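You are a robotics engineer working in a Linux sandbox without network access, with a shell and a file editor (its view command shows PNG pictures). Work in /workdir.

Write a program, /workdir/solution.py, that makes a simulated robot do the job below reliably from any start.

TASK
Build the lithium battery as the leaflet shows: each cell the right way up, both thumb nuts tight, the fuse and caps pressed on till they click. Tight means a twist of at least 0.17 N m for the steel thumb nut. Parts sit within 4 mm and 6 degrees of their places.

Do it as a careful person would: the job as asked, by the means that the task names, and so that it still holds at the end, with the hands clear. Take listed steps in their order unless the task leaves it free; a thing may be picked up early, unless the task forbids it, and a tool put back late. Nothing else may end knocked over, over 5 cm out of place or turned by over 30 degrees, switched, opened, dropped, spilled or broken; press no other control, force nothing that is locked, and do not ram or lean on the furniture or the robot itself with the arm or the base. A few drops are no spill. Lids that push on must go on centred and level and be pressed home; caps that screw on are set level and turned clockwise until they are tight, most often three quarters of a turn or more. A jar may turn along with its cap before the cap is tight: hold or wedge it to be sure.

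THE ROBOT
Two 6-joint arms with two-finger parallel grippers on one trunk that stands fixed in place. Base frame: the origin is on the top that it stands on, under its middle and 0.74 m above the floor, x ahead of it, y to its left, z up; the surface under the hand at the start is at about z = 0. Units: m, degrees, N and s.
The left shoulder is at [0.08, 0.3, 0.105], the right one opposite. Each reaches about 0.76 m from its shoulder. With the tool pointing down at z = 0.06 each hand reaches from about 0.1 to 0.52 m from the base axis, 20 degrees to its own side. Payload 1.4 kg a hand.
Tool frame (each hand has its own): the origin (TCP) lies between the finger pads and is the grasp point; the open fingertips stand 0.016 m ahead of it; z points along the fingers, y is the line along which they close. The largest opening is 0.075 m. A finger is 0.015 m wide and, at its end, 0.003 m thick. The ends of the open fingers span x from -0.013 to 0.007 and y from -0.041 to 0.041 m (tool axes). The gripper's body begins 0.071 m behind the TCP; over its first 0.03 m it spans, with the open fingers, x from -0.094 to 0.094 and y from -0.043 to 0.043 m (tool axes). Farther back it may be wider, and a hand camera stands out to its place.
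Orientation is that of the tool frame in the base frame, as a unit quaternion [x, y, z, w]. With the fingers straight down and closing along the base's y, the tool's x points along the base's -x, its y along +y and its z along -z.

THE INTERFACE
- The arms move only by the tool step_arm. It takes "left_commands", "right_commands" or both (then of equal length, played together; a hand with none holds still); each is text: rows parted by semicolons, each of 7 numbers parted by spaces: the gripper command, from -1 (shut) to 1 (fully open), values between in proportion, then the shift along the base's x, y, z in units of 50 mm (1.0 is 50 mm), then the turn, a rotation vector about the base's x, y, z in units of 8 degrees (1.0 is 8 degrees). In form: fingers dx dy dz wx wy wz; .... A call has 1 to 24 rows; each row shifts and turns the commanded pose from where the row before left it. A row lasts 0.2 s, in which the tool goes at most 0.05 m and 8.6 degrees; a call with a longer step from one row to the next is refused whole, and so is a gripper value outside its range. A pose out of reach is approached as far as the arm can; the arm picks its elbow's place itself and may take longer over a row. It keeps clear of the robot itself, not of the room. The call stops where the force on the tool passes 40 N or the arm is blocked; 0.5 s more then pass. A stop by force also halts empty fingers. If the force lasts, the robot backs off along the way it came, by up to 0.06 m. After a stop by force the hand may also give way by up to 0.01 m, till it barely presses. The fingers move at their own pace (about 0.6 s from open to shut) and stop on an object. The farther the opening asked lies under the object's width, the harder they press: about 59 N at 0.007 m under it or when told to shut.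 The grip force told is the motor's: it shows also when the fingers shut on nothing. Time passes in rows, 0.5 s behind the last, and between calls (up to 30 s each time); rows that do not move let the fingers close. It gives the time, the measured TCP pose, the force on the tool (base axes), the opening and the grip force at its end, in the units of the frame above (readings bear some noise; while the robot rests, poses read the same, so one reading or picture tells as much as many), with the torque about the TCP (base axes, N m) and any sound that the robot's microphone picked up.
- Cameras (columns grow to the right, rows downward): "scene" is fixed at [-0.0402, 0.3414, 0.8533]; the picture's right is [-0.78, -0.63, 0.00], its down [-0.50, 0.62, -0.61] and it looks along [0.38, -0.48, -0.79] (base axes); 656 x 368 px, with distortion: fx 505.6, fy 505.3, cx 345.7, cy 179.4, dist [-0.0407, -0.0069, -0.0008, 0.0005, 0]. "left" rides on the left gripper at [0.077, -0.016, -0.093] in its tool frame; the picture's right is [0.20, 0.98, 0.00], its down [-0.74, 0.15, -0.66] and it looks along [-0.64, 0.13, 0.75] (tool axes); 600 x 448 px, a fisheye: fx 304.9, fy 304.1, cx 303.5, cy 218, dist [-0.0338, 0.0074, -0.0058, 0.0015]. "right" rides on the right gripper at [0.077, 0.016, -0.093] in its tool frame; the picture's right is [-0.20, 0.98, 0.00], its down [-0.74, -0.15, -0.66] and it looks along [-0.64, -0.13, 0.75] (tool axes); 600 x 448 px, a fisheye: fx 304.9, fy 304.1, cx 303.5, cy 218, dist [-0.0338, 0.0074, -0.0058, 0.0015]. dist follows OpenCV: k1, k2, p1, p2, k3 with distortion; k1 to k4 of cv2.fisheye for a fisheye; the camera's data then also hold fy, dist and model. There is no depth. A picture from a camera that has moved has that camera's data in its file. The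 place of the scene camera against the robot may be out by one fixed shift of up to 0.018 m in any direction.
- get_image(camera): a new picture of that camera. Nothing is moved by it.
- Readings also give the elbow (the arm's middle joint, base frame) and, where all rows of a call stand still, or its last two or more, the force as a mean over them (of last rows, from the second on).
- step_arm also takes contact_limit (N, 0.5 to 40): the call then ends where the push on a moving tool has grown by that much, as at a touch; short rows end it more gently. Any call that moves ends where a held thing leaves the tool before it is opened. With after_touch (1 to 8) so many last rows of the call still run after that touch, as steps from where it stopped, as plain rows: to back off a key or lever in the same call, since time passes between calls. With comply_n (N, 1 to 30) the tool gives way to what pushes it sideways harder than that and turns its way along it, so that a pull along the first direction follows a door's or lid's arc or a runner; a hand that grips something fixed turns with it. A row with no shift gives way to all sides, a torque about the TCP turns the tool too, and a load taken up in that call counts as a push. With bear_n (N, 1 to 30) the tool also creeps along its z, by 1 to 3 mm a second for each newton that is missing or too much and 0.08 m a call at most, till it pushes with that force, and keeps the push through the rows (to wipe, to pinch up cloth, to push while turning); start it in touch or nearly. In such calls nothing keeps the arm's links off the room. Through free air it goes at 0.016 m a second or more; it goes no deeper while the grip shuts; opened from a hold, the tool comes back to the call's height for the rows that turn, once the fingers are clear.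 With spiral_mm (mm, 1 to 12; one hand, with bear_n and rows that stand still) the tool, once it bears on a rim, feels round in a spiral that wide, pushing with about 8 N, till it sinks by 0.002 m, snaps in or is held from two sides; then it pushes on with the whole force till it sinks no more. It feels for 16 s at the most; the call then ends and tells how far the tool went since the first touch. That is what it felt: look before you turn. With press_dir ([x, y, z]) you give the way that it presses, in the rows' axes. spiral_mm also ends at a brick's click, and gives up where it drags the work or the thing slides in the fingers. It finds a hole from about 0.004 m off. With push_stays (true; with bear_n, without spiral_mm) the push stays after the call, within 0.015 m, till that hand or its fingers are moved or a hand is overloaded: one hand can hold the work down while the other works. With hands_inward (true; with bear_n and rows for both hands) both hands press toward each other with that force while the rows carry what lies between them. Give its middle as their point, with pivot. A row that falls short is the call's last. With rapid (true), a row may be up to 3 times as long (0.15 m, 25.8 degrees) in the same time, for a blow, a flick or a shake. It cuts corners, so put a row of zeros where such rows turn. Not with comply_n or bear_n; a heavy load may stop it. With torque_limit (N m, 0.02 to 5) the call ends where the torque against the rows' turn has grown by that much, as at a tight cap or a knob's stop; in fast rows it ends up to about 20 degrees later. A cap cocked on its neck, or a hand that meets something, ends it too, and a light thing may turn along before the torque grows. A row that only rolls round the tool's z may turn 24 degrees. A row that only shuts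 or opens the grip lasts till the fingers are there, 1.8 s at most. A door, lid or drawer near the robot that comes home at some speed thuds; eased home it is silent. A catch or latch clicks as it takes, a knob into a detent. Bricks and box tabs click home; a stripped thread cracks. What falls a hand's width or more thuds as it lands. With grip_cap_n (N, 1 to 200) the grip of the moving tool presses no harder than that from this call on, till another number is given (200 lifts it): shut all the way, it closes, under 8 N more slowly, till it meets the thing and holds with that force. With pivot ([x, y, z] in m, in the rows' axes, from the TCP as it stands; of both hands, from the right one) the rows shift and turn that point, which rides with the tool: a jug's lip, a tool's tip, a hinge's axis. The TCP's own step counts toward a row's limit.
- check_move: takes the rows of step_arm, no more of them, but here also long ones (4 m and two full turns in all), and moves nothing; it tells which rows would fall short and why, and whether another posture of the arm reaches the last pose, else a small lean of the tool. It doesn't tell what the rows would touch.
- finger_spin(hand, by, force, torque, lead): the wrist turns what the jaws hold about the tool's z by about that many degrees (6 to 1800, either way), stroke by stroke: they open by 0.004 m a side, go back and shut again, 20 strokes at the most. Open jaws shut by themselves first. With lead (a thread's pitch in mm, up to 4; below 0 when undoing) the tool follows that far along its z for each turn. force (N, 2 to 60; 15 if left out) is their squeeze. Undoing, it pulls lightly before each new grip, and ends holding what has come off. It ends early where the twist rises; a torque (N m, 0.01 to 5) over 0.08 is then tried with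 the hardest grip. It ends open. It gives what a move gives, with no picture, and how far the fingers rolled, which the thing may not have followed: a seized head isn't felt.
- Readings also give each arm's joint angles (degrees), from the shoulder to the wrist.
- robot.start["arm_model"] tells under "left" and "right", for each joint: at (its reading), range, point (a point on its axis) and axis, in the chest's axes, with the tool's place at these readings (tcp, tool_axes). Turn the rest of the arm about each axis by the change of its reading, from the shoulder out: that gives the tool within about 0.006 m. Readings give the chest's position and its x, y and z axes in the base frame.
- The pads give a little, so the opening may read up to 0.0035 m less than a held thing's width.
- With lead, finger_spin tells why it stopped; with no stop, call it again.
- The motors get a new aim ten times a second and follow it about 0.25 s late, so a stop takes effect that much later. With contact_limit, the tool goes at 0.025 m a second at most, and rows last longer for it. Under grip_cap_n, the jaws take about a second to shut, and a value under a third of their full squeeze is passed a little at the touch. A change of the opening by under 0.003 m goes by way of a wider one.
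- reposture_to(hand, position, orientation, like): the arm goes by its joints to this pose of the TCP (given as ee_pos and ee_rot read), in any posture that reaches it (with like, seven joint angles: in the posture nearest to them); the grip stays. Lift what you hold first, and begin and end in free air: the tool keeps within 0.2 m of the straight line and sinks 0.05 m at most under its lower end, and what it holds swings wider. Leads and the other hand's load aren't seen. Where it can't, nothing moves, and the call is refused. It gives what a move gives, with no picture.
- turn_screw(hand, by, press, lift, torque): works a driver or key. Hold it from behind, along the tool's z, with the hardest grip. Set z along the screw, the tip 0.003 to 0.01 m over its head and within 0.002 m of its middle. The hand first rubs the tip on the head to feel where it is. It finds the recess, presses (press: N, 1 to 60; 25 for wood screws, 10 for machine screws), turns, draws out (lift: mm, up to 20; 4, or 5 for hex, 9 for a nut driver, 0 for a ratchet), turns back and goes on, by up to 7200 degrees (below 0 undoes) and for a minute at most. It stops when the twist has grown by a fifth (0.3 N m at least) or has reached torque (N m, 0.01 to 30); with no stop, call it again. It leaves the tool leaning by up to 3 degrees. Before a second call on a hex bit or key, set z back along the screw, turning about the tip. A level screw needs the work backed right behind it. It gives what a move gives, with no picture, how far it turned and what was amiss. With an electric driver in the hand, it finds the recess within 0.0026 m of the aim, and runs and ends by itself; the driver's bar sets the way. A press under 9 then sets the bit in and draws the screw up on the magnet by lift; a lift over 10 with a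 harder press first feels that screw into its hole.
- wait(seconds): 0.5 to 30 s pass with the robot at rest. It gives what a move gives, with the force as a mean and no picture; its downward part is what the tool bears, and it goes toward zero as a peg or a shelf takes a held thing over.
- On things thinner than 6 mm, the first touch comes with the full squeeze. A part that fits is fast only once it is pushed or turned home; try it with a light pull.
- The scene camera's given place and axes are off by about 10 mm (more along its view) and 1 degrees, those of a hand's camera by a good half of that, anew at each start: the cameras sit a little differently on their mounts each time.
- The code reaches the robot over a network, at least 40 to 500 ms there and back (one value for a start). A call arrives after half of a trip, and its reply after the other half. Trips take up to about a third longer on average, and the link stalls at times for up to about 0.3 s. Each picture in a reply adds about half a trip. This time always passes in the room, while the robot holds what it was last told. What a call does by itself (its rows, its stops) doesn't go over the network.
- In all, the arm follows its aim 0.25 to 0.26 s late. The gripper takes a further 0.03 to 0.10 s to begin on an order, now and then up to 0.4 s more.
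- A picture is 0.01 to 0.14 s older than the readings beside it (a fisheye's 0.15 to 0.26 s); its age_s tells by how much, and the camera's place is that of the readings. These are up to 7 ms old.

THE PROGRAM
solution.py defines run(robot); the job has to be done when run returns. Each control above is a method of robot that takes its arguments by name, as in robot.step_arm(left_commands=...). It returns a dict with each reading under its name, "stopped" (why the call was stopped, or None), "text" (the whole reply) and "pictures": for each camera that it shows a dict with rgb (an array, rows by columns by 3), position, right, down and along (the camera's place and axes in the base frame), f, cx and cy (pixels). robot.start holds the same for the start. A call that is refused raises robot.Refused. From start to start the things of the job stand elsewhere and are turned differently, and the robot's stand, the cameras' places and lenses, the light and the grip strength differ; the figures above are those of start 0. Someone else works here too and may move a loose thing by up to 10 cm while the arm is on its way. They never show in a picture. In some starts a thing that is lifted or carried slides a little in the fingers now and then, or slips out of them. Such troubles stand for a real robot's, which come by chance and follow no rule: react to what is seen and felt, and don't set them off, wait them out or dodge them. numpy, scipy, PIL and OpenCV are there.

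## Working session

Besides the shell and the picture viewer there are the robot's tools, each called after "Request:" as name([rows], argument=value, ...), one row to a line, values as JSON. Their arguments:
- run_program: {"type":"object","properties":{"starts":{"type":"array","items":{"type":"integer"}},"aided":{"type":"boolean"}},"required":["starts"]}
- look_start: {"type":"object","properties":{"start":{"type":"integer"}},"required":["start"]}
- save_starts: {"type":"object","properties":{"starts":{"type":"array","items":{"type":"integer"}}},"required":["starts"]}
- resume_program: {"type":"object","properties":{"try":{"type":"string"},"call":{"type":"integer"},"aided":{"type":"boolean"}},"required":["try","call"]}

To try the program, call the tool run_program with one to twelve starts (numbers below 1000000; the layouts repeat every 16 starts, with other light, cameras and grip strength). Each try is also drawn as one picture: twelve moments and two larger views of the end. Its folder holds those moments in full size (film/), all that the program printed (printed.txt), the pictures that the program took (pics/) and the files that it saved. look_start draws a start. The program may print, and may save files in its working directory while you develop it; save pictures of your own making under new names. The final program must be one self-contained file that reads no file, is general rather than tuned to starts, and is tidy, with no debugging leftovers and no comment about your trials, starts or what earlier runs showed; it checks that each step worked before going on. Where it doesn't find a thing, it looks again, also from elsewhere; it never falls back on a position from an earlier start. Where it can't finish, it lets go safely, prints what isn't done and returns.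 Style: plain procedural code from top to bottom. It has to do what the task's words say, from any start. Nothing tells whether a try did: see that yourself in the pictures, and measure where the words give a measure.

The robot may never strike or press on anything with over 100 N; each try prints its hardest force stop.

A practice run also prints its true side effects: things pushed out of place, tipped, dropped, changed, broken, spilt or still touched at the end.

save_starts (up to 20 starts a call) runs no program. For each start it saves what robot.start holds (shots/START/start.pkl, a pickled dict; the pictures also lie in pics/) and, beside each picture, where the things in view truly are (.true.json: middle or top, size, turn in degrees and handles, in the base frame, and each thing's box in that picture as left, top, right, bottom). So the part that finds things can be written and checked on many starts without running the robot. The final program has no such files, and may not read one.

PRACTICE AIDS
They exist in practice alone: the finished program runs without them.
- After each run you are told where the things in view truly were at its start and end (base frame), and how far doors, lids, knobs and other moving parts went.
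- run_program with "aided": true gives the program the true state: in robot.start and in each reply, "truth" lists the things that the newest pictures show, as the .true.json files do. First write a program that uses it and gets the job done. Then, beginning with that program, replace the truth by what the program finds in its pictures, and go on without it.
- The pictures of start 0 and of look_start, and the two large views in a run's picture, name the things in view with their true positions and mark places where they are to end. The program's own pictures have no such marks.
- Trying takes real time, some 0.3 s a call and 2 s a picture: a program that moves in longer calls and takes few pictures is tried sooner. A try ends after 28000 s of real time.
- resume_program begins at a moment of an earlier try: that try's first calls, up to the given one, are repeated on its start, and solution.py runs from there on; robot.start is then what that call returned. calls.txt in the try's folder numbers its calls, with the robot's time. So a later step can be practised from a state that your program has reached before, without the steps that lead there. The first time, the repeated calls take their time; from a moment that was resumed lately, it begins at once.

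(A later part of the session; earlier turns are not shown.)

```bash
cd /workdir; cat src/7_plan.py src/8_survey.py src/90_track.py
```

```text
# ---------------------------------------------------------------- room to move

CRUISE = 138
POSTS = np.vstack([outline(disc(x, y, 55, 0, 0), z)[:, :3] for x, y, top in ((0, 0, 400), (60, 300, 150), (60, -300, 150))
                   for z in range(0, top, 10)])
# For each arm, the space that the other one takes while it is parked.
OTHER_ARM = {'left': prism_faces(block(130, -330, 500, 210, 170, 700)), 'right': prism_faces(block(130, 350, 500, 210, 170, 700))}
BODY_CORNERS = np.vstack([corners(prism, z) for prism in (PALM, CAMERA, WRIST_BODY) for z in prism[5:7]])


def obstacles(*left_out):
    """Points on everything that stands on the bench."""
    return np.vstack([POSTS] + [carry(part['pose'], SKINS[part['kind']][0]) for part in PARTS
                                if not any(part is other for other in left_out)])


def extremes(tool, opening, load=None):
    """The corners of the hand and of its load, which is a kind of part with its pose in the hand."""
    tips = [(x, side * (opening / 2 + thick), z) for z, *ends, thick in FINGER[:3] for x in ends for side in (-1, 1)]
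    held = [carry(load[1], corners(prism, z)) for prism in SHAPES[load[0]] for z in prism[5:7]] if load else []
    return carry(tool, np.vstack([tips, BODY_CORNERS, *held]))


def distance(solids, points):
    """About how far the nearest point lies outside the solids."""
    return min((points @ planes[:, :3].T + planes[:, 3]).max(axis=1).min(initial=99) for planes in solids) if solids else 99


def clearance(arm, tool, opening, points, load=None):
    """The least distance, up to 15 mm, from the elbow, the hand and its load to these points and to the room."""
    outer = extremes(tool, opening, load)
    near = points[np.all((points > outer.min(axis=0) - 15) & (points < outer.max(axis=0) + 15), axis=1)]
    solids = hand_solids(tool, opening) + (solids_of(load[0], tool @ load[1]) if load else [])
    swing, shoulder, *_, roll = inverse(arm, tool)
    elbow = foot(arm) + [0, np.sin(swing) * (20 + UPPER_ARM * np.sin(shoulder)) - 50, 200]
    motor = carry(tool @ at(-CRANK, 0, -HAND, -roll), [[-88, -28, 0], [-88, 28, 0]])
    return min(15, distance(solids, near), distance([*ROOM.values(), OTHER_ARM[arm]], np.vstack([outer, elbow, motor])),
               carry(tool, BODY_CORNERS)[:, 2].min())


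def leaned(arm, pose):
    """The pose with the fingers leaning outward just so far that the arm reaches it; None if it can't."""
    out = pose[:2, 3] - foot(arm)[:2]
    axis = np.array([out[1], -out[0], 0]) / norm(out)
    for angle in np.arange(0, 51, 2.5) * DEG:
        tilted = pose.copy()
        tilted[:3, :3] = turn(*axis * angle)[:3, :3] @ pose[:3, :3]
        if leeway(joints_for(arm, tilted)) > 3 * DEG:
            return tilted
    return None


def column(arm, pose, opening, load=None):
    """Poses straight up from this one until the hand and its load are above all parts."""
    poses = [pose]
    while poses[-1] is not None and extremes(poses[-1], opening, load)[:, 2].min() < CRUISE:
        poses.append(leaned(arm, at(z=15 * len(poses)) @ pose))
    return None if poses[-1] is None else poses


def sweep(stops):
    """Joint readings on the way through a list of them, without the first."""
    return [joints for start, end in zip(stops, stops[1:])
            for joints in np.linspace(start, end, int(np.abs(end - start).max() / (4 * DEG)) + 2)[1:]]


def routes(arm, goal, opening, load):
    """Ways to a pose, the plainest first: straight; up, across and down; the same with the arm drawn in."""
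    start = tool_of(arm)
    if miss(start, goal) < 60:
        yield [joints_for(arm, pose) for pose in straight(start, goal)]
    up, down = ([joints_for(arm, pose) for pose in column(arm, end, opening, load) or [end]] for end in (start, goal))
    for radius, height in ((None, None), (280, 230), (220, 280)):
        stops = [up[-1], down[-1]]
        if radius:
            hub = joints_for(arm, leaned(arm, at(*foot(arm)[:2], height) @ at(x=radius) @ DOWN))
            swing = np.clip((up[-1][0] + down[-1][0]) / 2, *sorted([-15 * DEG * SIDE[arm], -60 * DEG * SIDE[arm]]))
            stops[1:1] = [np.r_[turned, hub[1:5], end[5]] for turned, end in (
                (up[-1][0], up[-1]), (swing, up[-1]), (swing, down[-1]), (down[-1][0], down[-1]))]
        yield up[1:] + up[-1:] + sweep(stops) + down[::-1]


def travel(robot, arm, goal):
    """Brings the tool to a pose in free air, clear of everything. Returns whether it got there."""
    if goal is None:
        return False
    held = ARMS[arm]['held']
    load, points = held and (held['kind'], held['in hand']), obstacles(held)
    opening = max(ARMS[arm]['opening'], ARMS[arm]['told opening'])
    wanted = min(9, *(clearance(arm, end, opening, points, load) - 1 for end in (tool_of(arm), goal)))
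    tried = []
    for path in routes(arm, goal, opening, load):
        tried.append((min(clearance(arm, tool_at(arm, joints), opening, points, load) for joints in path), path))
        if tried[-1][0] >= wanted:
            break
    room, path = max(tried, key=lambda entry: entry[0])
    return room > min(0, wanted) and not follow(robot, arm, path + path[-1:])['stopped']


# ---------------------------------------------------------------- choosing a grasp
# A grip is (x, y, turns, width, height of the fingertips, top of what they hold, cost).

QUARTERS, ALL_ROUND = np.arange(4) * np.pi / 2, np.arange(24) * np.pi / 12
ALONG_Y, ALONG_X = QUARTERS[::2], QUARTERS[1::2]
GRIPS = {
    'plus cell': [(0, 0, [0], 32, 46, 70, 0), (0, 0, [0], 32, 56, 70, 0.3)],
    'frame': [(x, 0, ALONG_X, 12, 1.5, 9, 0) for x in (-36, 36)] + [(0, y, ALONG_Y, 15.8, 1.5, 9, 0.1) for y in (-40, 40)],
    'red link': [(0, -12, ALL_ROUND, 14, 12, 25, 0)],
    'wide link': [(0, 0, ALONG_Y, 16, 6.5, 17, 0), (0, 0, ALONG_X, 28, 6.5, 17, 0.1)],
    'cover': [(0, 24, ALONG_Y, 12, 18, 31, 0), (0, 24, ALONG_X, 52, 18, 31, 0.3)],
    'nut': [(0, 0, [0], 23.6, 4.5, 17, 0)],
    'fuse': [(0, 0, ALONG_Y, 17, 14, 27, 0), (0, 0, ALONG_X, 22, 14, 27, 0)],
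    'red cap': [(0, 0, [0], 21, 4, 18, 0)],
}
GRIPS.update({'minus cell': GRIPS['plus cell'], 'black link': GRIPS['red link'], 'black cap': GRIPS['red cap']})
TILTS = np.array([0, 8, -10, 16, -20, 24, 32, 40]) * DEG
PICK_ROOM, RELEASE_ROOM = 13, 6
GOOD = 1.15
# What has gone wrong is avoided from then on: each entry is a kind of part, an arm and a grasp.
FAILED = []


def grasps_of(kind):
    """Ways to hold a part: the tool's pose in the part's frame, the width held and a cost."""
    for (x, y, turns, width, tips, top, cost), tilt in itertools.product(GRIPS[kind], TILTS):
        half = (top - tips) / 2
        for yaw in turns:
            tool = at(x, y, tips + half * np.cos(tilt) + 7 * np.sin(abs(tilt)), yaw) @ turn(y=-tilt) @ DOWN @ at(z=half - 16)
            if distance(hand_solids(tool, width + RELEASE_ROOM), SKINS[kind][0]) > 1:
                yield tool, width, cost + tilt ** 2 * 2


def alike(kind, pose):
    """The poses in which a part looks as in this one."""
    return [pose @ at(yaw=yaw) for yaw in (np.arange(0, 6.2, PERIOD[kind]) if PERIOD[kind] else ALL_ROUND)]


def access(arm, kind, pose, grasp, opening, upright, points, solids):
    """The cost of holding a part in this pose and of the way up from there; inf where it can't be done.

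    The first stretch of that way, of the length upright, is made without leaning.
    """
    tool, load = pose @ grasp, (kind, inv(grasp))
    slack = min(leeway(joints_for(arm, at(z=height) @ tool)) for height in (-3, upright)) / DEG
    if slack < 3:
        return np.inf
    room = clearance(arm, tool, opening, points)
    poses = column(arm, tool, opening, load) if room > 1 else None
    if poses is None:
        return np.inf
    for above in poses[1:]:
        room = min(room, clearance(arm, above, opening, points, load if above[2, 3] > tool[2, 3] + upright else None))
        if room < 1:
            return np.inf
    unseen = hidden(solids, (tool @ GIVEN_MOUNT[arm])[:3, 3], carry(tool, [[0, 0, 8]]), 0)[0]
    return 2 / min(room, 8) + 2 / min(slack, 12) + 0.3 * unseen


def plan(part, goals, upright):
    """The best way to bring a part into one of the goal poses, or None."""
    kind, others, best = part['kind'], (obstacles(part), solids_but(part)), {'cost': np.inf}
    for (grasp, width, cost), arm in itertools.product(sorted(grasps_of(kind), key=lambda entry: entry[2]), SIDE):
        if cost + 0.83 > best['cost']:
            break
        cost += 0.6 * sum(entry[:2] == (kind, arm) and np.allclose(entry[2], grasp) for entry in FAILED)
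        picks = [(access(arm, kind, pose, grasp, width + PICK_ROOM, 20, *others), pose) for pose in alike(kind, part['pose'])]
        pick_cost, start = min(picks, key=lambda entry: entry[0])
        if cost + pick_cost + 0.41 < best['cost']:
            places = [(access(arm, kind, pose, grasp, width + RELEASE_ROOM, upright, *others), pose)
                      for goal in goals for pose in alike(kind, goal)]
            place_cost, end = min(places, key=lambda entry: entry[0])
            if cost + pick_cost + place_cost < best['cost']:
                best = {'cost': cost + pick_cost + place_cost, 'arm': arm, 'grasp': grasp, 'width': width, 'start': start, 'end': end}
    return best if best['cost'] < np.inf else None


def free_places(part, yaws):
    """Clear places on the bench for this part: between the arms, before the right one and before the left one."""
    points = obstacles(part)
    grid = level_grid(np.arange(140, 440, 20), np.arange(-440, 300, 20), 0).reshape(-1, 3)
    for ideal, yaw in itertools.product(((240, 0, 0), (300, -230, 0), (300, 200, 0)), yaws):
        for spot in sorted(grid, key=lambda spot: norm(spot - ideal))[:120]:
            pose = at(*spot, yaw)
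            if (distance(solids_of(part['kind'], pose), points) > 32
                    and distance(ROOM.values(), carry(pose, SKINS[part['kind']][0])) > 40):
                yield pose
                break


def plan_relay(part, goals, upright):
    """The way to a place on the bench from which a part is taken better, with the cost of the harder leg; or None."""
    best, stand = {'cost': np.inf}, part['pose']
    yaws = [yaw_of(goals[0]) + turned * DEG for turned in (0, -60, 60)] if PERIOD[part['kind']] else [0]
    for pose in list(free_places(part, yaws)):
        part['pose'] = pose
        second = plan(part, goals, upright)
        part['pose'] = stand
        first = second and second['cost'] < best['cost'] and plan(part, [pose], 10)
        if first and max(second['cost'], first['cost'] - 0.6) < best['cost']:
            best = {**first, 'cost': max(second['cost'], first['cost'] - 0.6)}
        if best['cost'] < GOOD:
            break
    return best if best['cost'] < np.inf else None

# ---------------------------------------------------------------- looking round

GROUPS = (('cover', 'frame'), ('plus cell', 'minus cell'), ('wide link', 'red link', 'black link'),
          ('fuse', 'red cap', 'nut', 'black cap'))
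# Where to look from: (x, y from the holder, yaw in degrees).
STATIONS = {'right': ((330, 0, 0), (340, -140, -25), (200, -160, -25), (300, 30, -60), (330, -20, 70), (340, 140, 35),
                      (210, 190, 20), (160, 40, 0)),
            'left': ((330, 330, 0), (170, 300, -10), (340, 170, -30), (220, 120, -60), (300, 40, -20))}


def look(robot, arm):
    return make_view(arm, listen(robot.get_image(camera=arm))['pictures'][arm], ARMS[arm]['opening'])


def over(arm, x, y, yaw, height=178):
    """A pose for looking down, or None where the arm can't take one."""
    pose = leaned(arm, at(x, y, height, yaw) @ DOWN)
    return pose if pose is not None and -pose[2, 2] > np.cos(38 * DEG) and norm([x, y] - foot(arm)[:2]) > 150 else None


def park(robot, arm):
    """Draws an arm back to its own side."""
    pose = over(arm, 235, 300 * SIDE[arm] + (70 if arm == 'left' else -10), 0, 200)
    return miss(tool_of(arm), pose) < 30 or travel(robot, arm, pose)


def take_turn(robot, arm):
    """Makes room for an arm."""
    return park(robot, 'left' if arm == 'right' else 'right')


def survey_view(robot, arm, x, y, yaw, views):
    """Looks from one place, if the arm gets there, and adds the view."""
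    pose = over(arm, x, y, yaw)
    if pose is None or not take_turn(robot, arm) or not travel(robot, arm, pose):
        return
    view = look(robot, arm)
    mounts = [other['fitted mount'] for other in views if other['arm'] == arm and other['fitted mount'] is not None]
    view['fitted mount'] = fit_mount(view) if len(mounts) < 3 else None
    if view['fitted mount'] is not None and not mounts:
        ARMS[arm]['mount'] = view['mount'] = view['fitted mount']
    view['sightings'] = sight_landmarks(view, views)
    views.append(view)


def survey(robot):
    """Calibrates both arms on the big parts and finds all parts. Returns whether none is missing."""
    views = []
    for x, y, yaw in ((260, -210, 0), (300, -90, 20), (300, -310, -10), (220, 0, 30), (360, -180, 45)):
        survey_view(robot, 'right', x, y, yaw * DEG, views)
        if views and 'holder' in views[-1]['sightings']:
            break
    else:
        return False
    middle = (views[-1]['tool'] @ views[-1]['mount'] @ views[-1]['sightings']['holder'])[1, 3]
    for dx, dy, dyaw in ((0, 0, 0), (-40, 50, 20), (30, 25, -15)):
        for arm, stations in STATIONS.items():
            for x, y, yaw in stations:
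                survey_view(robot, arm, x + dx, middle + y + dy, (yaw + dyaw) * DEG, views)
            calibrate(views)
        PARTS.clear()
        find_parts(views, ['holder'], BENCH)
        if PARTS:
            holder = part_of('holder')
            find_parts(views, GROUPS[0], around(holder['pose'], 400))
            BARE_BENCH[:] = map_room(views)
            for kinds in GROUPS[1:]:
                find_parts(views, kinds, BARE_BENCH)
            votes = marks_shown(views, holder['pose']) - marks_shown(views, holder['pose'] @ at(yaw=np.pi))
            holder.update(pose=holder['pose'] @ at(yaw=0 if votes > 0 else np.pi), seat=at())
            if len(PARTS) == sum(NEEDED.values()) and abs(votes) > 1:
                return True
    return False


def begin(robot):
    PARTS.clear()
    ROOM.clear()
    for arm in SIDE:
        ARMS[arm] = {'errors': np.zeros(8), 'mount': GIVEN_MOUNT[arm], 'wood': np.array([0.25, 0.16, 0.075]),
                     'heading': np.zeros(6), 'swing': None, 'told opening': OPEN, 'held': None}
    note(robot.start)
    for state in ARMS.values():
        state['aim'] = state['joints']



# ---------------------------------------------------------------- keeping track of the parts

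# How far a part may be from where it is believed to be: on the bench, in its seat, in the fingers, or as seen from
# an arm that is pushed aside.
NEAR = np.array([5, 5, 2, 0.15 * DEG, 0.15 * DEG, 4 * DEG])
SEATED = np.array([0.3, 0.3, 0.03, 0.01 * DEG, 0.01 * DEG, 0.3 * DEG])
GRIPPED = np.array([0.3, 0.3, 0.3, 0.1 * DEG, 0.4 * DEG, 0.5 * DEG])
SUNK = np.array([0.1, 0.1, 4, 0.1 * DEG, 6 * DEG, 0.3 * DEG])
SLIPPED = np.array([3, 0.3, 3, 0.3 * DEG, 6 * DEG, 3 * DEG])
SHAKEN = np.array([5, 5, 5, 0.3 * DEG, 0.3 * DEG, 0.5 * DEG])
REACHES = (10, 7, 4, 2.5, 1.5)
IN_SIGHT = 110


def level(pose):
    return at(*pose[:3, 3], yaw_of(pose))


def is_small(part):
    """Whether a part is too small for its size in a picture to tell how far away it is."""
    return part['kind'] in ('nut', 'fuse', 'red cap', 'black cap')


def riding(part, borne):
    return [(other['kind'], inv(part['pose']) @ other['pose']) for other in borne]


def sight(view, part, spread, axes=None, reaches=REACHES, borne=()):
    """Fits a part, with any parts borne by it, near where it is believed to be.

    Returns its pose, the share of the edges that are found there, and the number of edges in sight.
    """
    others = solids_but(part, *borne)
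    fits = [fit(view, part['kind'], part['pose'], spread, others, reaches[first:], axes, riding(part, borne))
            for first in range(0, len(reaches) - 1, 2)]
    return max(fits, key=lambda found: found[1] * found[2])


def seated():
    return [part for part in PARTS if part['seat'] is not None]


def top_of_stack():
    """The uppermost of the big parts that are built in."""
    return next(part for part in map(part_of, LANDMARKS[::-1]) if part['seat'] is not None)


def move_stack(top, pose):
    base = pose @ inv(top['seat'])
    for part in seated():
        part['pose'] = base @ part['seat']


def stack_parts():
    """The top of the battery and, while that is the holder, the cells in it."""
    top = top_of_stack()
    return [top] + [part for part in seated() if part is not top and top['kind'] == 'holder']


def stack_in_sight(view, tool):
    """How many of the battery's edges the camera would see past its load with the tool in this pose."""
    top, *cells = stack_parts()
    held = ARMS[view['arm']]['held']
    others = solids_but(top, held, *cells) + (solids_of(held['kind'], tool @ held['in hand']) if held else [])
    return len(visible_edges({**view, 'tool': tool}, top['kind'], top['pose'], others, riding(top, cells)))


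def sight_stack(view):
    """Measures where the battery stands, by its top; it may have been moved. Returns whether it is seen."""
    top, *cells = stack_parts()
    last, sideways = top['pose'], (view['tool'] @ view['mount'])[:3, :2]

    def starts():
        yield [last], 0.55
        yield [at(*sideways @ shift) @ last for shift in itertools.product((-6, 0, 6), repeat=2)], 0.42
        yield [like(pose, last, np.pi) for pose in guesses([view], top['kind'], around(last, 130), 4, last[2, 3])], 0.55

    for poses, least in starts():
        fits = [(last, 0, 0)]
        for pose in poses:
            move_stack(top, pose)
            fits.append(sight(view, top, SHAKEN if apart(pose, last) < 10 else LOOSE, view['tool'], (20, 14, *REACHES), cells))
        pose, support, _ = max(fits, key=lambda found: found[1] * (found[2] > 60))
        move_stack(top, pose if support > least else last)
        if support > least:
            return True
    return False


def holds(arm):
    """Whether the fingers still have their load between them."""
    return ARMS[arm]['held'] is not None and ARMS[arm]['opening'] > 4


def at_window(part):
    """Whether a part is a link so close to its window that the rim could be taken for its plate."""
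    frame = part_of('frame')['pose']
    return 'link' in part['kind'] and apart(part['pose'], frame) < 70 and 70 < part['pose'][2, 3] < frame[2, 3] + 16


def sight_load(view, fresh=False):
    """Measures how the held part sits in the fingers, if it is freshly taken or has slid. Returns whether it is there."""
    part, tool = ARMS[view['arm']]['held'], view['tool']
    if not holds(view['arm']):
        return False
    part['pose'] = tool @ part['in hand']
    if at_window(part):
        return True
    pose, support, count = sight(view, part, GRIPPED, tool) if fresh else sight(view, part, GRIPPED / 10, tool, REACHES[-2:])
    upright = tool @ turn(y=-np.arcsin(tool[2, 0]))
    for spread, margin in ((SUNK, 1.3), (SLIPPED, 1.7)):
        slid, new_support, new_count = sight(view, part, spread, upright, (20, 14, *REACHES))
        if new_support > 0.4 and new_support * new_count > margin * support * count + 8:
            pose, fresh = slid, True
            break
    if fresh:
        part.update({'pose': pose, 'in hand': inv(tool) @ pose})
    return True


def sight_loose(view, part):
    """Measures where a part stands on the bench. Returns whether it is there."""
    part['pose'] = at(*part['pose'][:2, 3], 0, yaw_of(part['pose']))
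    pose, support, _ = sight(view, part, NEAR * [1, 1, 0.15 if is_small(part) else 1, 1, 1, 1])
    there = support * np.sqrt(colour_match(view, part['kind'], pose, solids_but(part))[0]) > SURE
    if there:
        part['pose'] = level(pose)
    return there


def in_view(view, part):
    return colour_match(view, part['kind'], part['pose'], solids_but(part))[1] > 0.5


def spot(view, part):
    """Measures where a loose part stands, or finds it close by if it has been moved. Returns whether it is seen."""
    if sight_loose(view, part):
        return True
    found = candidates([view], part['kind'], around(part['pose'], 120), 4, [other for other in PARTS if other is not part])
    if found and found[0][1] > VERY_SURE:
        part['pose'] = level(found[0][0])
    return bool(found) and found[0][1] > VERY_SURE


def review(view, target):
    """Measures anew what stands round a part that is to be taken."""
    for part in PARTS:
        if part['seat'] is None and part is not target and apart(part['pose'], target['pose']) < 150 and in_view(view, part):
            spot(view, part)
    if apart(top_of_stack()['pose'], target['pose']) < 220 and stack_in_sight(view, view['tool']) > 2 * IN_SIGHT:
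        sight_stack(view)
```

```bash
cd /workdir; cat src/91_handle.py src/92_nuts.py src/93_task.py
```

```text
# ---------------------------------------------------------------- taking and setting down

def lift(robot, arm, height):
    goal = leaned(arm, at(z=height) @ tool_of(arm))
    if goal is not None:
        slide(robot, arm, goal)


def rise(robot, arm):
    """Draws the hand and its load straight up until they are above all parts."""
    held = ARMS[arm]['held']
    poses = column(arm, tool_of(arm), ARMS[arm]['opening'], held and (held['kind'], held['in hand']))
    if poses is None:
        lift(robot, arm, 40)
    else:
        follow(robot, arm, [joints_for(arm, pose) for pose in poses + poses[-1:]])


def reach_for(robot, part, way):
    """Brings the open fingers round a part, and forgets the part if it isn't there. Returns whether they are round it."""
    arm, grasp, opening = way['arm'], way['grasp'], way['width'] + PICK_ROOM
    part['pose'], ARMS[arm]['told opening'] = way['start'], opening
    if not take_turn(robot, arm) or not travel(robot, arm, column(arm, part['pose'] @ grasp, opening)[-1]):
        return False
    seen = False
    for height in (32, 4, 0):
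        view, before = look(robot, arm), part['pose']
        if height == 32:
            review(view, part)
        if in_view(view, part):
            seen = spot(view, part)
            if not seen:
                forget(part)
                return False
        goal = at(z=height) @ part['pose'] @ grasp
        if (apart(before, part['pose']) > 15 or leeway(joints_for(arm, part['pose'] @ grasp)) < 0
                or clearance(arm, part['pose'] @ grasp, opening, obstacles(part)) < 0):
            return False
        if height and not travel(robot, arm, leaned(arm, goal) if height > 20 else goal):
            return False
    return seen and (settle(robot, arm, goal, 1.0) or miss(tool_of(arm), goal) < 2.5)


def pick(robot, part, way):
    """Takes a part as planned. Returns whether it is in the hand."""
    arm, grasp = way['arm'], way['grasp']
    if not reach_for(robot, part, way):
        return False
    off = untwist(inv(tool_of(arm)) @ part['pose'] @ grasp)
    set_fingers(robot, arm, 0)
    part.update({'in hand': twist(off * [1, 0, 1, 0, 1, 0]) @ inv(grasp), 'width': way['width']})
    if abs(ARMS[arm]['opening'] + 1.2 - way['width']) > 3.5:
        set_fingers(robot, arm, way['width'] + PICK_ROOM)
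        return False
    ARMS[arm]['held'] = part
    rise(robot, arm)
    if not holds(arm):
        ARMS[arm]['held'] = None
        return False
    return sight_load(look(robot, arm), fresh=True)


def let_go(robot, arm, room):
    """Takes the push off the held part, opens the fingers a little and draws them up."""
    nudge(robot, arm, tool_of(arm), touching=True)
    set_fingers(robot, arm, min(OPEN, ARMS[arm]['opening'] + 1 + room))
    ARMS[arm]['held'] = None
    lift(robot, arm, 35)


def set_down(robot, arm, pose):
    """Stands the held part on the bench. Returns whether it is seen to stand there."""
    part = ARMS[arm]['held']
    for height in (30, 6):
        if not travel(robot, arm, leaned(arm, at(z=height) @ pose @ inv(part['in hand']))) or not sight_load(look(robot, arm)):
            return False
    goal = pose @ inv(part['in hand'])
    work_down(robot, arm, at(z=5) @ goal, at(z=-2) @ goal, pose[:3, 3], 3)
    part['pose'] = tool_of(arm) @ part['in hand']
    let_go(robot, arm, PICK_ROOM)
    return sight_loose(look(robot, arm), part)


# ---------------------------------------------------------------- putting a part into its seat

# For each kind: what it sits on, how far above its seat it first meets that, the push (N) that it enters with,
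# the radius in which it can slide about on the rim, and how far off it may land and still go in.
FITS = {'plus cell': ('holder', 20, 5.5, 1.5, 2), 'frame': ('holder', 37, 4, 1.5, 2.5), 'red link': ('frame', 9, 3.5, 1.5, 1.7),
        'cover': ('holder', 15, 4, 1.5, 2.5), 'nut': ('holder', 7.3, 3, 1, 1.7), 'fuse': ('cover', 8, 11, 0.6, 1.3),
        'red cap': ('red link', 12.7, 7, 0, 1.2), 'black cap': ('black link', 12.7, 7, 0, 1.2)}
FITS.update({'minus cell': FITS['plus cell'], 'black link': FITS['red link'], 'wide link': FITS['red link']})
# How high over its seat a part is clear of the battery; the hollow cover comes down over the rods before it meets them.
CLEAR = {kind: entry[1] for kind, entry in FITS.items()} | {'cover': 28}
CLICKING = ('fuse', 'red cap', 'black cap')
COVER_TOP = SHAPES['cover'][0][6]


def glance(robot, arm, view):
    """Moves the load aside to see the battery that it hides. Returns whether the battery is seen."""
    held, points = ARMS[arm]['held'], obstacles(ARMS[arm]['held'])
    for radius in (50, 75, 110):
        poses = [leaned(arm, at(*carry(turn(z=yaw), [radius, 0, 3])) @ view['tool']) for yaw in ALL_ROUND[::2]]
        poses = [pose for pose in poses if pose is not None
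                 and clearance(arm, pose, view['opening'], points, (held['kind'], held['in hand'])) > 6]
        count, pose = max(((stack_in_sight(view, pose), pose) for pose in poses), key=lambda entry: entry[0], default=(0, None))
        if count > IN_SIGHT and travel(robot, arm, pose):
            view = look(robot, arm)
            return sight_load(view) and sight_stack(view)
    return False


def watch(robot, arm, anchor, insist=False):
    """Looks at the held part and, unless it hides that, at what it goes onto. Returns whether all is as it should be."""
    view = look(robot, arm)
    if not sight_load(view):
        return False
    if stack_in_sight(view, view['tool']) < IN_SIGHT:
        return not insist or glance(robot, arm, view)
    if not sight_stack(view):
        return False
    top = top_of_stack()
    if anchor is not top:
        pose, support, count = sight(view, anchor, SEATED, reaches=REACHES[-3:])
        if support > 0.45 and count > 20:
            anchor.update(pose=pose, seat=top['seat'] @ inv(top['pose']) @ pose)
    return True


def tool_over(part, anchor, seat, height, aside=(0, 0)):
    """The tool's pose that holds the part so high over its seat, and so far aside."""
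    return anchor['pose'] @ seat @ at(*aside, height) @ inv(part['in hand'])


def off_seat(part, anchor, seat):
    return untwist(inv(anchor['pose'] @ seat) @ part['pose'])


def height_over(part, anchor, seat):
    """How high the part's highest corner stands over its place in the seat."""
    return carry(inv(anchor['pose'] @ seat) @ part['pose'], 0.9 * corners(SHAPES[part['kind']][0], 0))[:, 2].max()


def gauge(robot, arm, goal):
    """Stands a small part on the cover for a moment, which shows just how far from the camera it is held."""
    part, cover = ARMS[arm]['held'], part_of('cover')
    points, load = obstacles(part), (part['kind'], part['in hand'])
    spots = carry(cover['pose'], level_grid(np.arange(-84, 85, 7), np.arange(-35, 36, 7), COVER_TOP).reshape(-1, 3))
    for spot in sorted(spots, key=lambda spot: norm(spot - goal[:3, 3])):
        tool = at(*spot - goal[:3, 3]) @ goal @ inv(part['in hand'])
        if all(leeway(joints_for(arm, at(z=height) @ tool)) > DEG and clearance(arm, at(z=height) @ tool, part['width'], points, load) > 6
               for height in (7, 16, 25)) and travel(robot, arm, at(z=7) @ tool):
            break
    else:
        return True
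    work_down(robot, arm, at(z=5) @ tool, tool, spot, 3.5)
    view = look(robot, arm)
    if not sight_load(view) or not sight_stack(view):
        return False
    ray = carry(part['pose'], [0, 0, 12]) - eye_of(view)
    shift = ray * (COVER_TOP - (inv(cover['pose']) @ part['pose'])[2, 3]) / ray[2]
    if norm(shift) < 8:
        part['in hand'] = inv(view['tool']) @ at(*shift) @ part['pose']
    slide(robot, arm, at(z=25) @ tool)
    return True


def approach(robot, arm, anchor, seat):
    """Brings the held part close over its seat. Returns whether it got there."""
    part = ARMS[arm]['held']
    above = column(arm, tool_over(part, anchor, seat, 0), ARMS[arm]['opening'], (part['kind'], part['in hand']))
    if above is None or not travel(robot, arm, above[-1]) or not watch(robot, arm, anchor):
        return False
    if is_small(part) and not gauge(robot, arm, anchor['pose'] @ seat):
        return False
    hover = CLEAR[part['kind']] + 10
    if not travel(robot, arm, leaned(arm, tool_over(part, anchor, seat, hover))) or not watch(robot, arm, anchor, insist=True):
        return False
    return miss(tool_of(arm), tool_over(part, anchor, seat, hover)) < 15 or travel(robot, arm, leaned(arm, tool_over(part, anchor, seat, hover)))


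def next_aim(misses, catch):
    """Where the mouth most likely is, against where it is seen to be, after these touchdowns have missed it."""
    grid = level_grid(*[np.arange(-6, 6.1, 0.5)] * 2, 0)[..., :2]
    odds = np.exp(-norm(grid, axis=-1) / 1.5)
    for missed in misses:
        odds *= 1 - 0.85 * np.exp(-(norm(grid - missed, axis=-1) / catch) ** 4)
    return grid.reshape(-1, 2)[cv2.GaussianBlur(odds, (0, 0), catch).argmax()]


def enter(robot, arm, anchor, seat):
    """Feels the held part into the mouth of its seat, trying round about if need be. Returns whether it is in."""
    part, misses = ARMS[arm]['held'], []
    _, mouth, force, radius, catch = FITS[part['kind']]
    for _ in range(10):
        aside = next_aim(misses, catch)
        if not misses:
            slide(robot, arm, tool_over(part, anchor, seat, mouth + 5), 7)
        for _ in range(4):
            nudge(robot, arm, tool_over(part, anchor, seat, mouth + 3, aside))
            if not watch(robot, arm, anchor):
                return False
            off = off_seat(part, anchor, seat) - [*aside, mouth + 3, 0, 0, 0]
            if norm(off[:2]) < 0.6 * catch and abs(off[2]) < 2 and norm(off[3:]) < 1.2 * DEG:
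                break
        work_down(robot, arm, tool_over(part, anchor, seat, mouth + 2, aside), tool_over(part, anchor, seat, mouth - 1, aside),
                  part['pose'][:3, 3], force, radius)
        if not watch(robot, arm, anchor):
            return False
        landed = off_seat(part, anchor, seat)[:2]
        if height_over(part, anchor, seat) < mouth - 2.5 and norm(landed) < (4.5 if is_small(part) else 8):
            return True
        misses.append(aside if radius > 0.8 else landed)
        if norm(landed) > 4:
            slide(robot, arm, at(z=mouth + 3 - off_seat(part, anchor, seat)[2]) @ tool_of(arm))
    return False


def push_home(robot, arm, anchor, seat):
    """Works the part down into its seat, until it clicks if it is of that kind. Returns whether it is there."""
    part = ARMS[arm]['held']
    clicks = part['kind'] in CLICKING
    for force in (14, 19, 26) if clicks else (4, 6, 9):
        start = tool_over(part, anchor, seat, max(0, off_seat(part, anchor, seat)[2] - 2))
        work_down(robot, arm, start, tool_over(part, anchor, seat, 0), part['pose'][:3, 3], force)
        if not watch(robot, arm, anchor):
            return False
        if height_over(part, anchor, seat) < 3.5 and (not clicks or any('snap' in sound for sound in HEARD)):
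            return True
    return height_over(part, anchor, seat) < 1.3


def sits(view, part):
    """Whether a part is seen in its seat."""
    if not sight_stack(view):
        return False
    if part is top_of_stack():
        return abs(part_of('holder')['pose'][2, 3]) < 5 and part['pose'][2, 2] > np.cos(2.5 * DEG)
    pose, support, _ = sight(view, part, SEATED * [1, 1, 30, 1, 1, 1])
    return support > 0.33 and norm(untwist(inv(part['pose']) @ pose)[:3]) < 6


def leave(robot, arm, anchor, seat):
    """Lets go of the part in its seat and looks at it, if need be twice. Returns whether it is seen there."""
    part = ARMS[arm]['held']
    part.update(seat=anchor['seat'] @ seat, pose=anchor['pose'] @ seat)
    let_go(robot, arm, RELEASE_ROOM)
    if sits(look(robot, arm), part):
        return True
    return travel(robot, arm, over(arm, *part['pose'][:2, 3], yaw_of(tool_of(arm) @ DOWN), 190)) and sits(look(robot, arm), part)


# ---------------------------------------------------------------- turning the thumb nuts
# Angles here count clockwise, seen from above.

# The light grip (N) slips on the nut before it can do harm. The twists (N m) are as read, with the wrist's friction.
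LIGHT_GRIP, HARD_GRIP = 24, 200
SNUG, TIGHT = 0.17, 0.35
CLEAR_OF_NUT, TURN = 34, 2 * np.pi


def nut_pose(nut):
    """A nut halfway down its thread, where the fingers stay while it turns."""
    return level(nut['pose']) @ at(z=-2.5)


def plan_strokes(nut):
    """The arm, the grasp and the first and last angle of the longest stroke about the nut's rod; or None."""
    points, pose, best = obstacles(nut), nut_pose(nut), (20 * DEG, None)
    angles = np.arange(48) * 7.5 * DEG
    for (grasp, _, cost), arm in itertools.product(grasps_of('nut'), SIDE):
        tools = [pose @ at(yaw=-angle) @ grasp for angle in angles]
        free = [min(leeway(joints_for(arm, at(z=z) @ tool)) for z in (0, 6)) > 3 * DEG
                and clearance(arm, tool, CLEAR_OF_NUT, points) > 3 for tool in tools]
        count, first = max((np.argmin(np.append(np.roll(free, -first), False)), first) for first in range(48))
        if angles[count - 1] * (count > 0) - cost > best[0]:
            best = angles[count - 1] - cost, {'arm': arm, 'grasp': grasp, 'first': angles[first], 'last': angles[first] + angles[count - 1]}
    return best[1]


def on_nut(nut, strokes, angle):
    return nut_pose(nut) @ at(yaw=-angle) @ strokes['grasp']


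def angle_of(nut, strokes):
    """The angle at which the tool stands."""
    middle = (strokes['first'] + strokes['last']) / 2
    return middle - yaw_of(tool_of(strokes['arm']) @ inv(on_nut(nut, strokes, middle)))


def swing_to(robot, nut, strokes, angle, step=7.5 * DEG, **options):
    """Turns the tool about the rod."""
    start = angle_of(nut, strokes)
    angles = np.append(np.linspace(start, angle, int(abs(angle - start) / step) + 2)[1:], angle)
    return follow(robot, strokes['arm'], [joints_for(strokes['arm'], on_nut(nut, strokes, angle)) for angle in angles], **options)


def go_to_nut(robot, nut):
    """Puts open fingers round a nut on its rod. Returns the plan of the strokes, or None."""
    strokes = plan_strokes(nut)
    if strokes is None or not take_turn(robot, strokes['arm']):
        return None
    arm, middle = strokes['arm'], (strokes['first'] + strokes['last']) / 2
    ARMS[arm]['told opening'] = CLEAR_OF_NUT + 4
    for height in (30, 0):
        pose = leaned(arm, at(z=height) @ on_nut(nut, strokes, middle)) if height else on_nut(nut, strokes, middle)
        if pose is None or not travel(robot, arm, pose) or not sight_stack(look(robot, arm)):
            return None
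    return strokes


def grip_nut(robot, nut, strokes, angle, force):
    """Opens the fingers, turns them to an angle and shuts them again. Returns whether they hold the nut."""
    arm = strokes['arm']
    if ARMS[arm]['told opening'] < CLEAR_OF_NUT:
        set_fingers(robot, arm, CLEAR_OF_NUT)
    swing_to(robot, nut, strokes, angle)
    set_fingers(robot, arm, 0, grip_cap_n=force)
    return abs(ARMS[arm]['opening'] - 23) < 3


def run_nut(robot, nut, strokes, amount):
    """Runs a nut down by so much, or back if that is below zero. Returns whether it became snug on the way; None if it is missed."""
    start, end = (strokes['first'], strokes['last'])[::int(np.sign(amount))]
    while abs(amount) > DEG:
        if not grip_nut(robot, nut, strokes, start, LIGHT_GRIP if amount > 0 else HARD_GRIP):
            return None
        stroke = min(amount, end - start, key=abs)
        reply = swing_to(robot, nut, strokes, start + stroke, touching=True)
        if amount > 0 and (reply['stopped'] or reply[strokes['arm'] + '_wrist_torque'][2] > SNUG):
            return True
        amount -= stroke
    return False


def tighten(robot, nut, strokes):
    """Turns a snug nut on in small steps until the twist is there twice running. Returns whether it is."""
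    for _ in range(int(3 * TURN / (strokes['last'] - strokes['first']))):
        if not grip_nut(robot, nut, strokes, strokes['first'], HARD_GRIP):
            return False
        felt = 0
        for angle in np.arange(strokes['first'] + 5 * DEG, strokes['last'], 9 * DEG):
            before, felt = felt, swing_to(robot, nut, strokes, angle, 3 * DEG, touching=True)[strokes['arm'] + '_wrist_torque'][2]
            if min(before, felt) > TIGHT:
                return True
    return False


def leave_nut(robot, strokes):
    nudge(robot, strokes['arm'], tool_of(strokes['arm']), touching=True)
    set_fingers(robot, strokes['arm'], CLEAR_OF_NUT, grip_cap_n=HARD_GRIP)
    rise(robot, strokes['arm'])


def fasten(robot, first, second):
    """Tightens both nuts. Returns whether both are tight.

    The rods stand outside the cells, so one nut alone would tip the cover like a see-saw. The first nut therefore
    stops short of the cover, and the second is eased again before the first comes down.
    """
    for nut, amounts, finish in ((first, [4.2], False), (second, [9, -0.55], False), (first, [5], True), (second, [], True)):
        strokes = go_to_nut(robot, nut)
        if strokes is None:
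            return False
        done = all(run_nut(robot, nut, strokes, amount * TURN) is not None for amount in amounts)
        done = done and (not finish or tighten(robot, nut, strokes))
        leave_nut(robot, strokes)
        if not done:
            return False
    return True


# ---------------------------------------------------------------- when a part is not where it was

def search(robot, arm, place):
    """Looks for the missing parts, first round a place and then all over the bench. Returns whether all are found."""
    (x, y), middle, views = place[:2, 3], part_of('holder')['pose'][1, 3], []
    stations = [(arm, None)] + [(own, (x + dx, y + dy, yaw * DEG)) for own in sorted(SIDE, key=lambda own: own != arm)
                                for dx, dy, yaw in ((30, 0, 0), (0, -60, -60), (0, 60, 60))]
    stations += [(own, (x, middle + y, yaw * DEG)) for own in STATIONS for x, y, yaw in STATIONS[own]]
    for own, station in stations:
        if not any(map(missing, NEEDED)):
            return True
        pose = station and over(own, *station)
        if station is None or (take_turn(robot, own) and travel(robot, own, pose)):
            views.append(look(robot, own))
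            find_parts(views[-1:], NEEDED, BARE_BENCH, VERY_SURE)
    find_parts(views, NEEDED, BARE_BENCH)
    return not any(map(missing, NEEDED))


def free_hand(robot, arm):
    """Stands what the hand still holds on the bench, or forgets where that is if it has lost it, and draws the hand up."""
    part = ARMS[arm]['held']
    if holds(arm):
        rise(robot, arm)
        grasp, others = inv(part['in hand']), (obstacles(part), solids_but(part))
        places = [(access(arm, part['kind'], pose, grasp, part['width'] + PICK_ROOM, 10, *others), pose)
                  for place in free_places(part, [0]) for pose in (place @ at(yaw=yaw) for yaw in ALL_ROUND)]
        cost, pose = min(places, key=lambda entry: entry[0], default=(np.inf, None))
        if cost < np.inf and set_down(robot, arm, pose):
            part = None
    if ARMS[arm]['held'] is not None and not holds(arm):
        let_go(robot, arm, PICK_ROOM)
    if part is not None and ARMS[arm]['held'] is None:
        forget(part)
    rise(robot, arm)


# ---------------------------------------------------------------- the job

def choose(kind, seat):
    """A loose part of this kind and the way to its seat or, where that is awkward, to a better place on the bench."""
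    anchor = part_of(FITS[kind][0])
    goals, upright = [at(*anchor['pose'][:2, 3], anchor['seat'][2, 3], yaw_of(anchor['pose'])) @ seat], CLEAR[kind] + 8
    ways = []
    for part in sorted((part for part in PARTS if part['kind'] == kind and part['seat'] is None), key=lambda part: -remoteness(part['pose'])):
        ways.append((plan(part, goals, upright) or {'cost': np.inf}, part))
        if ways[-1][0]['cost'] < 1.4:
            break
    way, part = min(ways, key=lambda entry: entry[0]['cost'])
    if way['cost'] < np.inf:
        way['seat'] = seat @ inv(goals[0]) @ way['end']
    for _, other in ways:
        relay = way['cost'] > 1.7 and other.get('moves', 0) < 2 and plan_relay(other, goals, upright)
        if relay and relay['cost'] + 0.3 < way['cost']:
            way, part = relay, other
    return part, way


def remoteness(pose):
    return min(norm(pose[:2, 3] - foot(arm)[:2]) for arm in SIDE)


def came_out(robot, arm, part):
    """Whether a part that was put into its seat turns up on the bench."""
    forget(part)
    if search(robot, arm, part['pose']):
        return True
    PARTS.append(part)
    return False


def put_in(robot, arm, seat, turned):
    """Puts the held part into its seat, turned as the hand can do it. Returns whether it is seen to sit there."""
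    part = ARMS[arm]['held']
    anchor = part_of(FITS[part['kind']][0])
    HEARD.clear()
    for _ in range(2):
        if all(step(robot, arm, anchor, turned) for step in (approach, enter, push_home)):
            return leave(robot, arm, anchor, seat) or not came_out(robot, arm, part)
        if not holds(arm):
            break
        nudge(robot, arm, tool_of(arm), touching=True)
        rise(robot, arm)
    return False


def build_in(robot, kind, seat):
    """Fetches a part of this kind and puts it into a seat, trying again if that goes wrong. Returns whether it is in."""
    FAILED.clear()
    for _ in range(8):
        part, way = choose(kind, seat)
        if way['cost'] == np.inf:
            return False
        arm = way['arm']
        if pick(robot, part, way):
            if 'seat' in way and put_in(robot, arm, seat, way['seat']):
                return True
            if 'seat' not in way and set_down(robot, arm, way['end']):
                part['moves'] = part.get('moves', 0) + 1
                continue
        FAILED.append((kind, arm, way['grasp']))
        place = tool_of(arm)
        free_hand(robot, arm)
        if ARMS[arm]['held'] is not None or not search(robot, arm, place):
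            return False
    return False


def steps():
    """The leaflet's steps in their order: a name and the seats that are filled in it."""
    wells = [('plus cell' if x in COLUMNS[::2] else 'minus cell', at(x, y, 6)) for x in COLUMNS for y in ROWS]
    wells.sort(key=lambda well: -remoteness(part_of('holder')['pose'] @ well[1]))
    return [('cells', wells), ('frame', [('frame', at(z=76))]),
            ('links', [('wide link', at()), ('red link', at(-54)), ('black link', at(54))]),
            ('cover', [('cover', at(z=85))]), ('nuts', [('nut', at(x, 0, 105.7)) for x in RODS]),
            ('fuse', [('fuse', at(0, -20, COVER_TOP))]), ('caps', [(kind, at(0, -12, 24.8)) for kind in ('red cap', 'black cap')])]


def build(robot, undone):
    """Works through the steps, striking each off the list once it is done."""
    if not survey(robot):
        print('Not all parts were found.')
        return
    for name, seats in steps():
        for kind, seat in seats:
            if not build_in(robot, kind, seat):
                print(f'A {kind} could not be put in.')
                return
        if name == 'nuts' and not fasten(robot, *[part for part in PARTS if part['kind'] == 'nut']):
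            print('The nuts could not be tightened.')
            return
        undone.remove(name)


def run(robot):
    undone = ['cells', 'frame', 'links', 'cover', 'nuts', 'fuse', 'caps']
    begin(robot)
    build(robot, undone)
    for arm in SIDE:
        park(robot, arm)
    print('Not done: ' + ', '.join(undone) if undone else 'The battery is built.')
```

```bash
cd /workdir; cat dev/mk.py dev/full.py dev/lib.py dev/sub.py dev/lg.sh dev/multi.py; ls dev; df -h /workdir | tail -1
```

```text
# mk.py exp.py [run tag [k]]: solution.py = src + hooks + experiment (+ state at a mark of an earlier run)
import sys,glob,pickle,base64,zlib
src=''.join(open(f).read() for f in sorted(glob.glob('/workdir/src/[0-9]*.py')))
if len(sys.argv)>1:
    src=src.replace('def run(robot)','def main(robot)')+'\n'+open('/workdir/dev/hook.py').read()+'\n'+open(sys.argv[1]).read()
    if len(sys.argv)>2:
        L=[e for e in pickle.load(open(glob.glob('/workdir/runs/%s*'%sys.argv[2])[0]+'/log.pkl','rb')) if e['tag']==sys.argv[3]]
        s=L[int(sys.argv[4]) if len(sys.argv)>4 else 0]['state'];print('resume at call',s['calls'])
        src+='\nSTATE=%r\n'%base64.b64encode(zlib.compress(pickle.dumps(s)))
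open('/workdir/solution.py','w').write(src)
VERB=[1]
def spy(name,level,fmt):
    f=globals()[name]
    def g(*a,**k):
        r=f(*a,**k)
        if VERB[0]>=level: print('  '*level+name,fmt(r,*a,**k),'@%d'%CALLS[0])
        return r
    globals()[name]=g
spy('sight',3,lambda r,v,p,*a,**k:'%s %s s%.2f n%d'%(p['kind'],show(inv(p['pose'])@r[0]),r[1],r[2]))
spy('height_over',2,lambda r,p,A,s:'%.1f %s'%(r,show(inv(A['pose']@s)@p['pose'])));spy('sight_stack',3,lambda r,*a:'%s %s'%(r,show(part_of('holder')['pose'])));spy('glance',1,lambda r,*a:r)
spy('pick',1,lambda r,robot,p,w:'%s %s %s c%.2f tilt%.0f w%.1f %s'%(r,p['kind'],w['arm'],w['cost'],np.arcsin(w['grasp'][2,0])/DEG,ARMS[w['arm']]['opening'],show(p['in hand']@w['grasp']) if r else ''))
for n in('approach','enter','push_home','leave','set_down'): spy(n,1,lambda r,*a:r)
def F(robot,arm): return np.array(robot.last[arm+'_contact_force'])
def xfetch(robot,p,seats):
    A=part_of(FITS[p['kind']][0]);up=FITS[p['kind']][1]+8
    G=[at(*A['pose'][:2,3],A['seat'][2,3],yaw_of(A['pose']))@s for s in seats];w=plan(p,G,up)
    if not w or w['cost']>1.7:
        r=plan_relay(p,G,up);print('relay',w and w['cost'],r and r['cost'])
        if r and (not w or r['cost']+.3<w['cost']): assert pick(robot,p,r);set_down(robot,r['arm'],r['end']);w=plan(p,G,up)
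    k=np.argmin([apart(g,w['end']) for g in G]);seat=seats[k]@inv(G[k])@w['end']
    assert pick(robot,p,w);assert approach(robot,w['arm'],A,seat);p['to']=seat;p['arm']=w['arm'];mark('hover '+p['kind'])
    return w['arm'],A,seat
def xall(robot,p,seats):
    a=xfetch(robot,p,seats);assert enter(robot,*a);assert push_home(robot,*a);leave(robot,*a);mark('placed '+p['kind'])
spy('gauge',1,lambda r,robot,arm,g:'%s %s'%(r,show(ARMS[arm]['held']['in hand'])[:3]))
spy('next_aim',2,lambda r,m,c:r if m else '')
for n in('search','free_hand','reach_for','tighten'): spy(n,1,lambda r,*a:r)
spy('run_nut',1,lambda r,robot,n,s,a:'%s %s %.1f range %.0f'%(r,s['arm'],a/TURN,(s['last']-s['first'])/DEG))
spy('survey',1,lambda r,*a:'%s %s'%(r,[(p['kind'],*p['pose'][:2,3].round().astype(int).tolist()) for p in PARTS]))
_bi=build_in
def build_in(robot,kind,seat):
    mark('begin '+kind);LIMIT[0]=CALLS[0]+220;return _bi(robot,kind,seat)
_fa=fasten
def fasten(*a):
    mark('fasten');LIMIT[0]=CALLS[0]+500;return _fa(*a)
spy('swing_to',2,lambda r,robot,n,s,a,*x,**k:'%.0f->%.0f T%.2f'%(a/DEG,angle_of(n,s)/DEG,r[s['arm']+'_wrist_torque'][2]) if k else '-')
_nu=nudge;_wa=watch
def watch(robot,arm,anchor,insist=False):
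    r=_wa(robot,arm,anchor,insist);p=ARMS[arm]['held']
    if not r: print('    watch False holds',holds(arm),'@%d'%CALLS[0])
    elif SEAT: print('      off',show(inv(anchor['pose']@SEAT[0])@p['pose']),'F',np.array(robot.last[arm+'_contact_force']),'@%d'%CALLS[0])
    return r
SEAT=[];_pi=put_in
def put_in(robot,arm,seat,turned):
    SEAT[:]=[turned];mark('put '+ARMS[arm]['held']['kind']);return _pi(robot,arm,seat,turned)
_sl=sight_load
def sight_load(view,fresh=False):
    p=ARMS[view['arm']]['held'];b=p['in hand'];r=_sl(view,fresh)
    if not fresh and p['in hand'] is not b: print('    SLID',show(inv(b)@p['in hand']),'z%.0f'%p['pose'][2,3],'@%d'%CALLS[0])
    return r
def dev(robot):
    VERB[0]=2;main(robot);mark('end')
import glob,pickle,sys,os,time
sys.path.insert(0,'/workdir/dev')
exec(compile(''.join(open(f).read() for f in sorted(glob.glob('/workdir/src/[0-9]*.py'))),'/workdir/v/all.py','exec'))
open('/workdir/v/all.py','w').write(''.join(open(f).read() for f in sorted(glob.glob('/workdir/src/[0-9]*.py'))))
from sheet import sheet
np.set_printoptions(suppress=True,linewidth=200,precision=2)
SETS=sorted(glob.glob('/workdir/runs/00[78]_start*'),key=lambda s:int(s.split('start')[1])%16)
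def reset():
    for a in SIDE: ARMS[a]=dict(errors=np.zeros(8),mount=GIVEN_MOUNT[a].copy())
def rgb(view): return (255*np.clip(view['light'],0,1)**(0.75/2.2)).astype(np.uint8)
def draw(view,items,s=2,crop=None,others=()):
    im=cv2.resize(rgb(view),None,fx=s,fy=s,interpolation=cv2.INTER_CUBIC);U=[]
    for it in items:
        kind,pose=it[:2]
        E=visible_edges(view,kind,pose,others)
        if not len(E): continue
        u=project(view,carry(pose,E[:,:3]));U.append(u)
        for p in (u+0.5)*s-0.5: cv2.circle(im,tuple((p*16).round().astype(int)),14,it[2] if len(it)>2 else (0,255,0),-1,cv2.LINE_AA,4)
    if crop is not None and U:
        u=np.vstack(U);a=np.maximum(u.min(0)-crop,0).astype(int)*s;b=(u.max(0)+crop).astype(int)*s;im=im[a[1]:b[1],a[0]:b[0]]
    return im[::-1,::-1]
def show(M):
    v=untwist(M);return np.r_[v[:3],v[3:]/DEG]
def load(run):
    return pickle.load(open(glob.glob('/workdir/runs/%s*'%run)[0]+'/log.pkl','rb'))
def restore(e):
    import copy
    s=copy.deepcopy(e['state']);ARMS.update(s['ARMS']);PARTS[:]=s['PARTS'];ROOM.clear();ROOM.update(s['ROOM'])
    if 'pic' in e:
        p=dict(e['pic']);p['rgb']=cv2.imdecode(p['rgb'],1);return make_view(e['arm'],p,ARMS[e['arm']]['opening'])
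def pics(run): return [e for e in load(run) if 'pic' in e]
def sub(p,*pairs):
    p='/workdir/'+p;s=open(p).read()
    for a,b in pairs:
        assert s.count(a)==1,(p,s.count(a),a)
        s=s.replace(a,b)
    open(p,'w').write(s)
def cut(p,a,b,new):
    p='/workdir/'+p;s=open(p).read();i=s.index(a);j=s.index(b,i+1) if b else len(s)
    open(p,'w').write(s[:i]+new+s[j:])
#!/bin/bash
# lg.sh run [last n lines] [v]: compact log
f=$(ls -d /workdir/runs/$1*|head -1)/out.txt
if [ -z "$3" ]; then grep -v "next_aim\|approach True\|reach_for True\|enter True\|push_home True\|leave True\|swing_to\|^      off\|head pan\|# put" $f; else grep -v "head pan\|next_aim  @\|swing_to -" $f; fi | cut -c1-${W:-125} | tail -${2:-1000}
# multi.py cols scale run:calls ... : like vw.py for several runs, by call number
import sys,subprocess,cv2,numpy as np,pickle,glob,os
exec(open('/workdir/dev/lib.py').read())
ims=[];lab=[]
for a in sys.argv[3:]:
  run,cs=a.split(':');L=load(run if '_' in run else os.environ['R']+'_start'+run);I=[i for i,e in enumerate(L) if 'pic' in e]
  for c in cs.split(','):
    k=min(range(len(I)),key=lambda k:abs(L[I[k]]['state']['calls']-int(c)))
    e=L[I[k]];v=restore(e);ns=L[min(I[k]+1,len(L)-1)]['state'];nx=ns['PARTS']
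    if len(nx)==len(PARTS): 
        for p,q in zip(PARTS,nx):
            if p is not ARMS[e['arm']]['held']: p['pose']=q['pose'] if apart(p['pose'],q['pose'])<15 else p['pose']
            elif 'in hand' in q: p['pose']=v['tool']@q['in hand']
    s=3;im=cv2.resize(rgb(v),None,fx=s,fy=s,interpolation=cv2.INTER_CUBIC)
    if not os.environ.get('RAW'):
      for p in PARTS:
        if apart(p['pose'],v['tool'])<150 and (p['seat'] is None or 'cell' not in p['kind'] or part_of('frame')['seat'] is None):
            E=visible_edges(v,p['kind'],p['pose'],solids_but(p))
            for u in (project(v,carry(p['pose'],E[:,:3]))+0.5)*s-0.5: cv2.circle(im,tuple((u*16).round().astype(int)),20,(0,255,0) if p is not ARMS[e['arm']]['held'] else (255,0,255),-1,cv2.LINE_AA,4)
    x0,x1,y0,y1=eval(os.environ.get('CROP','130,470,20,330'))
    ims.append(im[y0*s:y1*s,x0*s:x1*s][::-1,::-1]);lab.append('%s %s c%d'%(run[-3:],e['tag'],e['state']['calls']))
sheet(ims,int(sys.argv[1]),'/workdir/v/a.png',float(sys.argv[2]),lab)
base.py
dims.py
e1.py
e10.py
e2.py
e3.py
e4.py
e5.py
e6.py
e7.py
e8.py
e9.py
fit0.py
full.py
hook.py
kin.py
lg.sh
lib.py
map.py
mk.py
multi.py
redo.py
sheet.py
sl.py
st.py
sub.py
t1.py
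t10.py
t11.py
t2.py
t3.py
t4.py
t5.py
t6.py
t7.py
t8.py
t9.py
vw.py
x0.py
/dev/vda        252G  5.0G   77G   7% /
```

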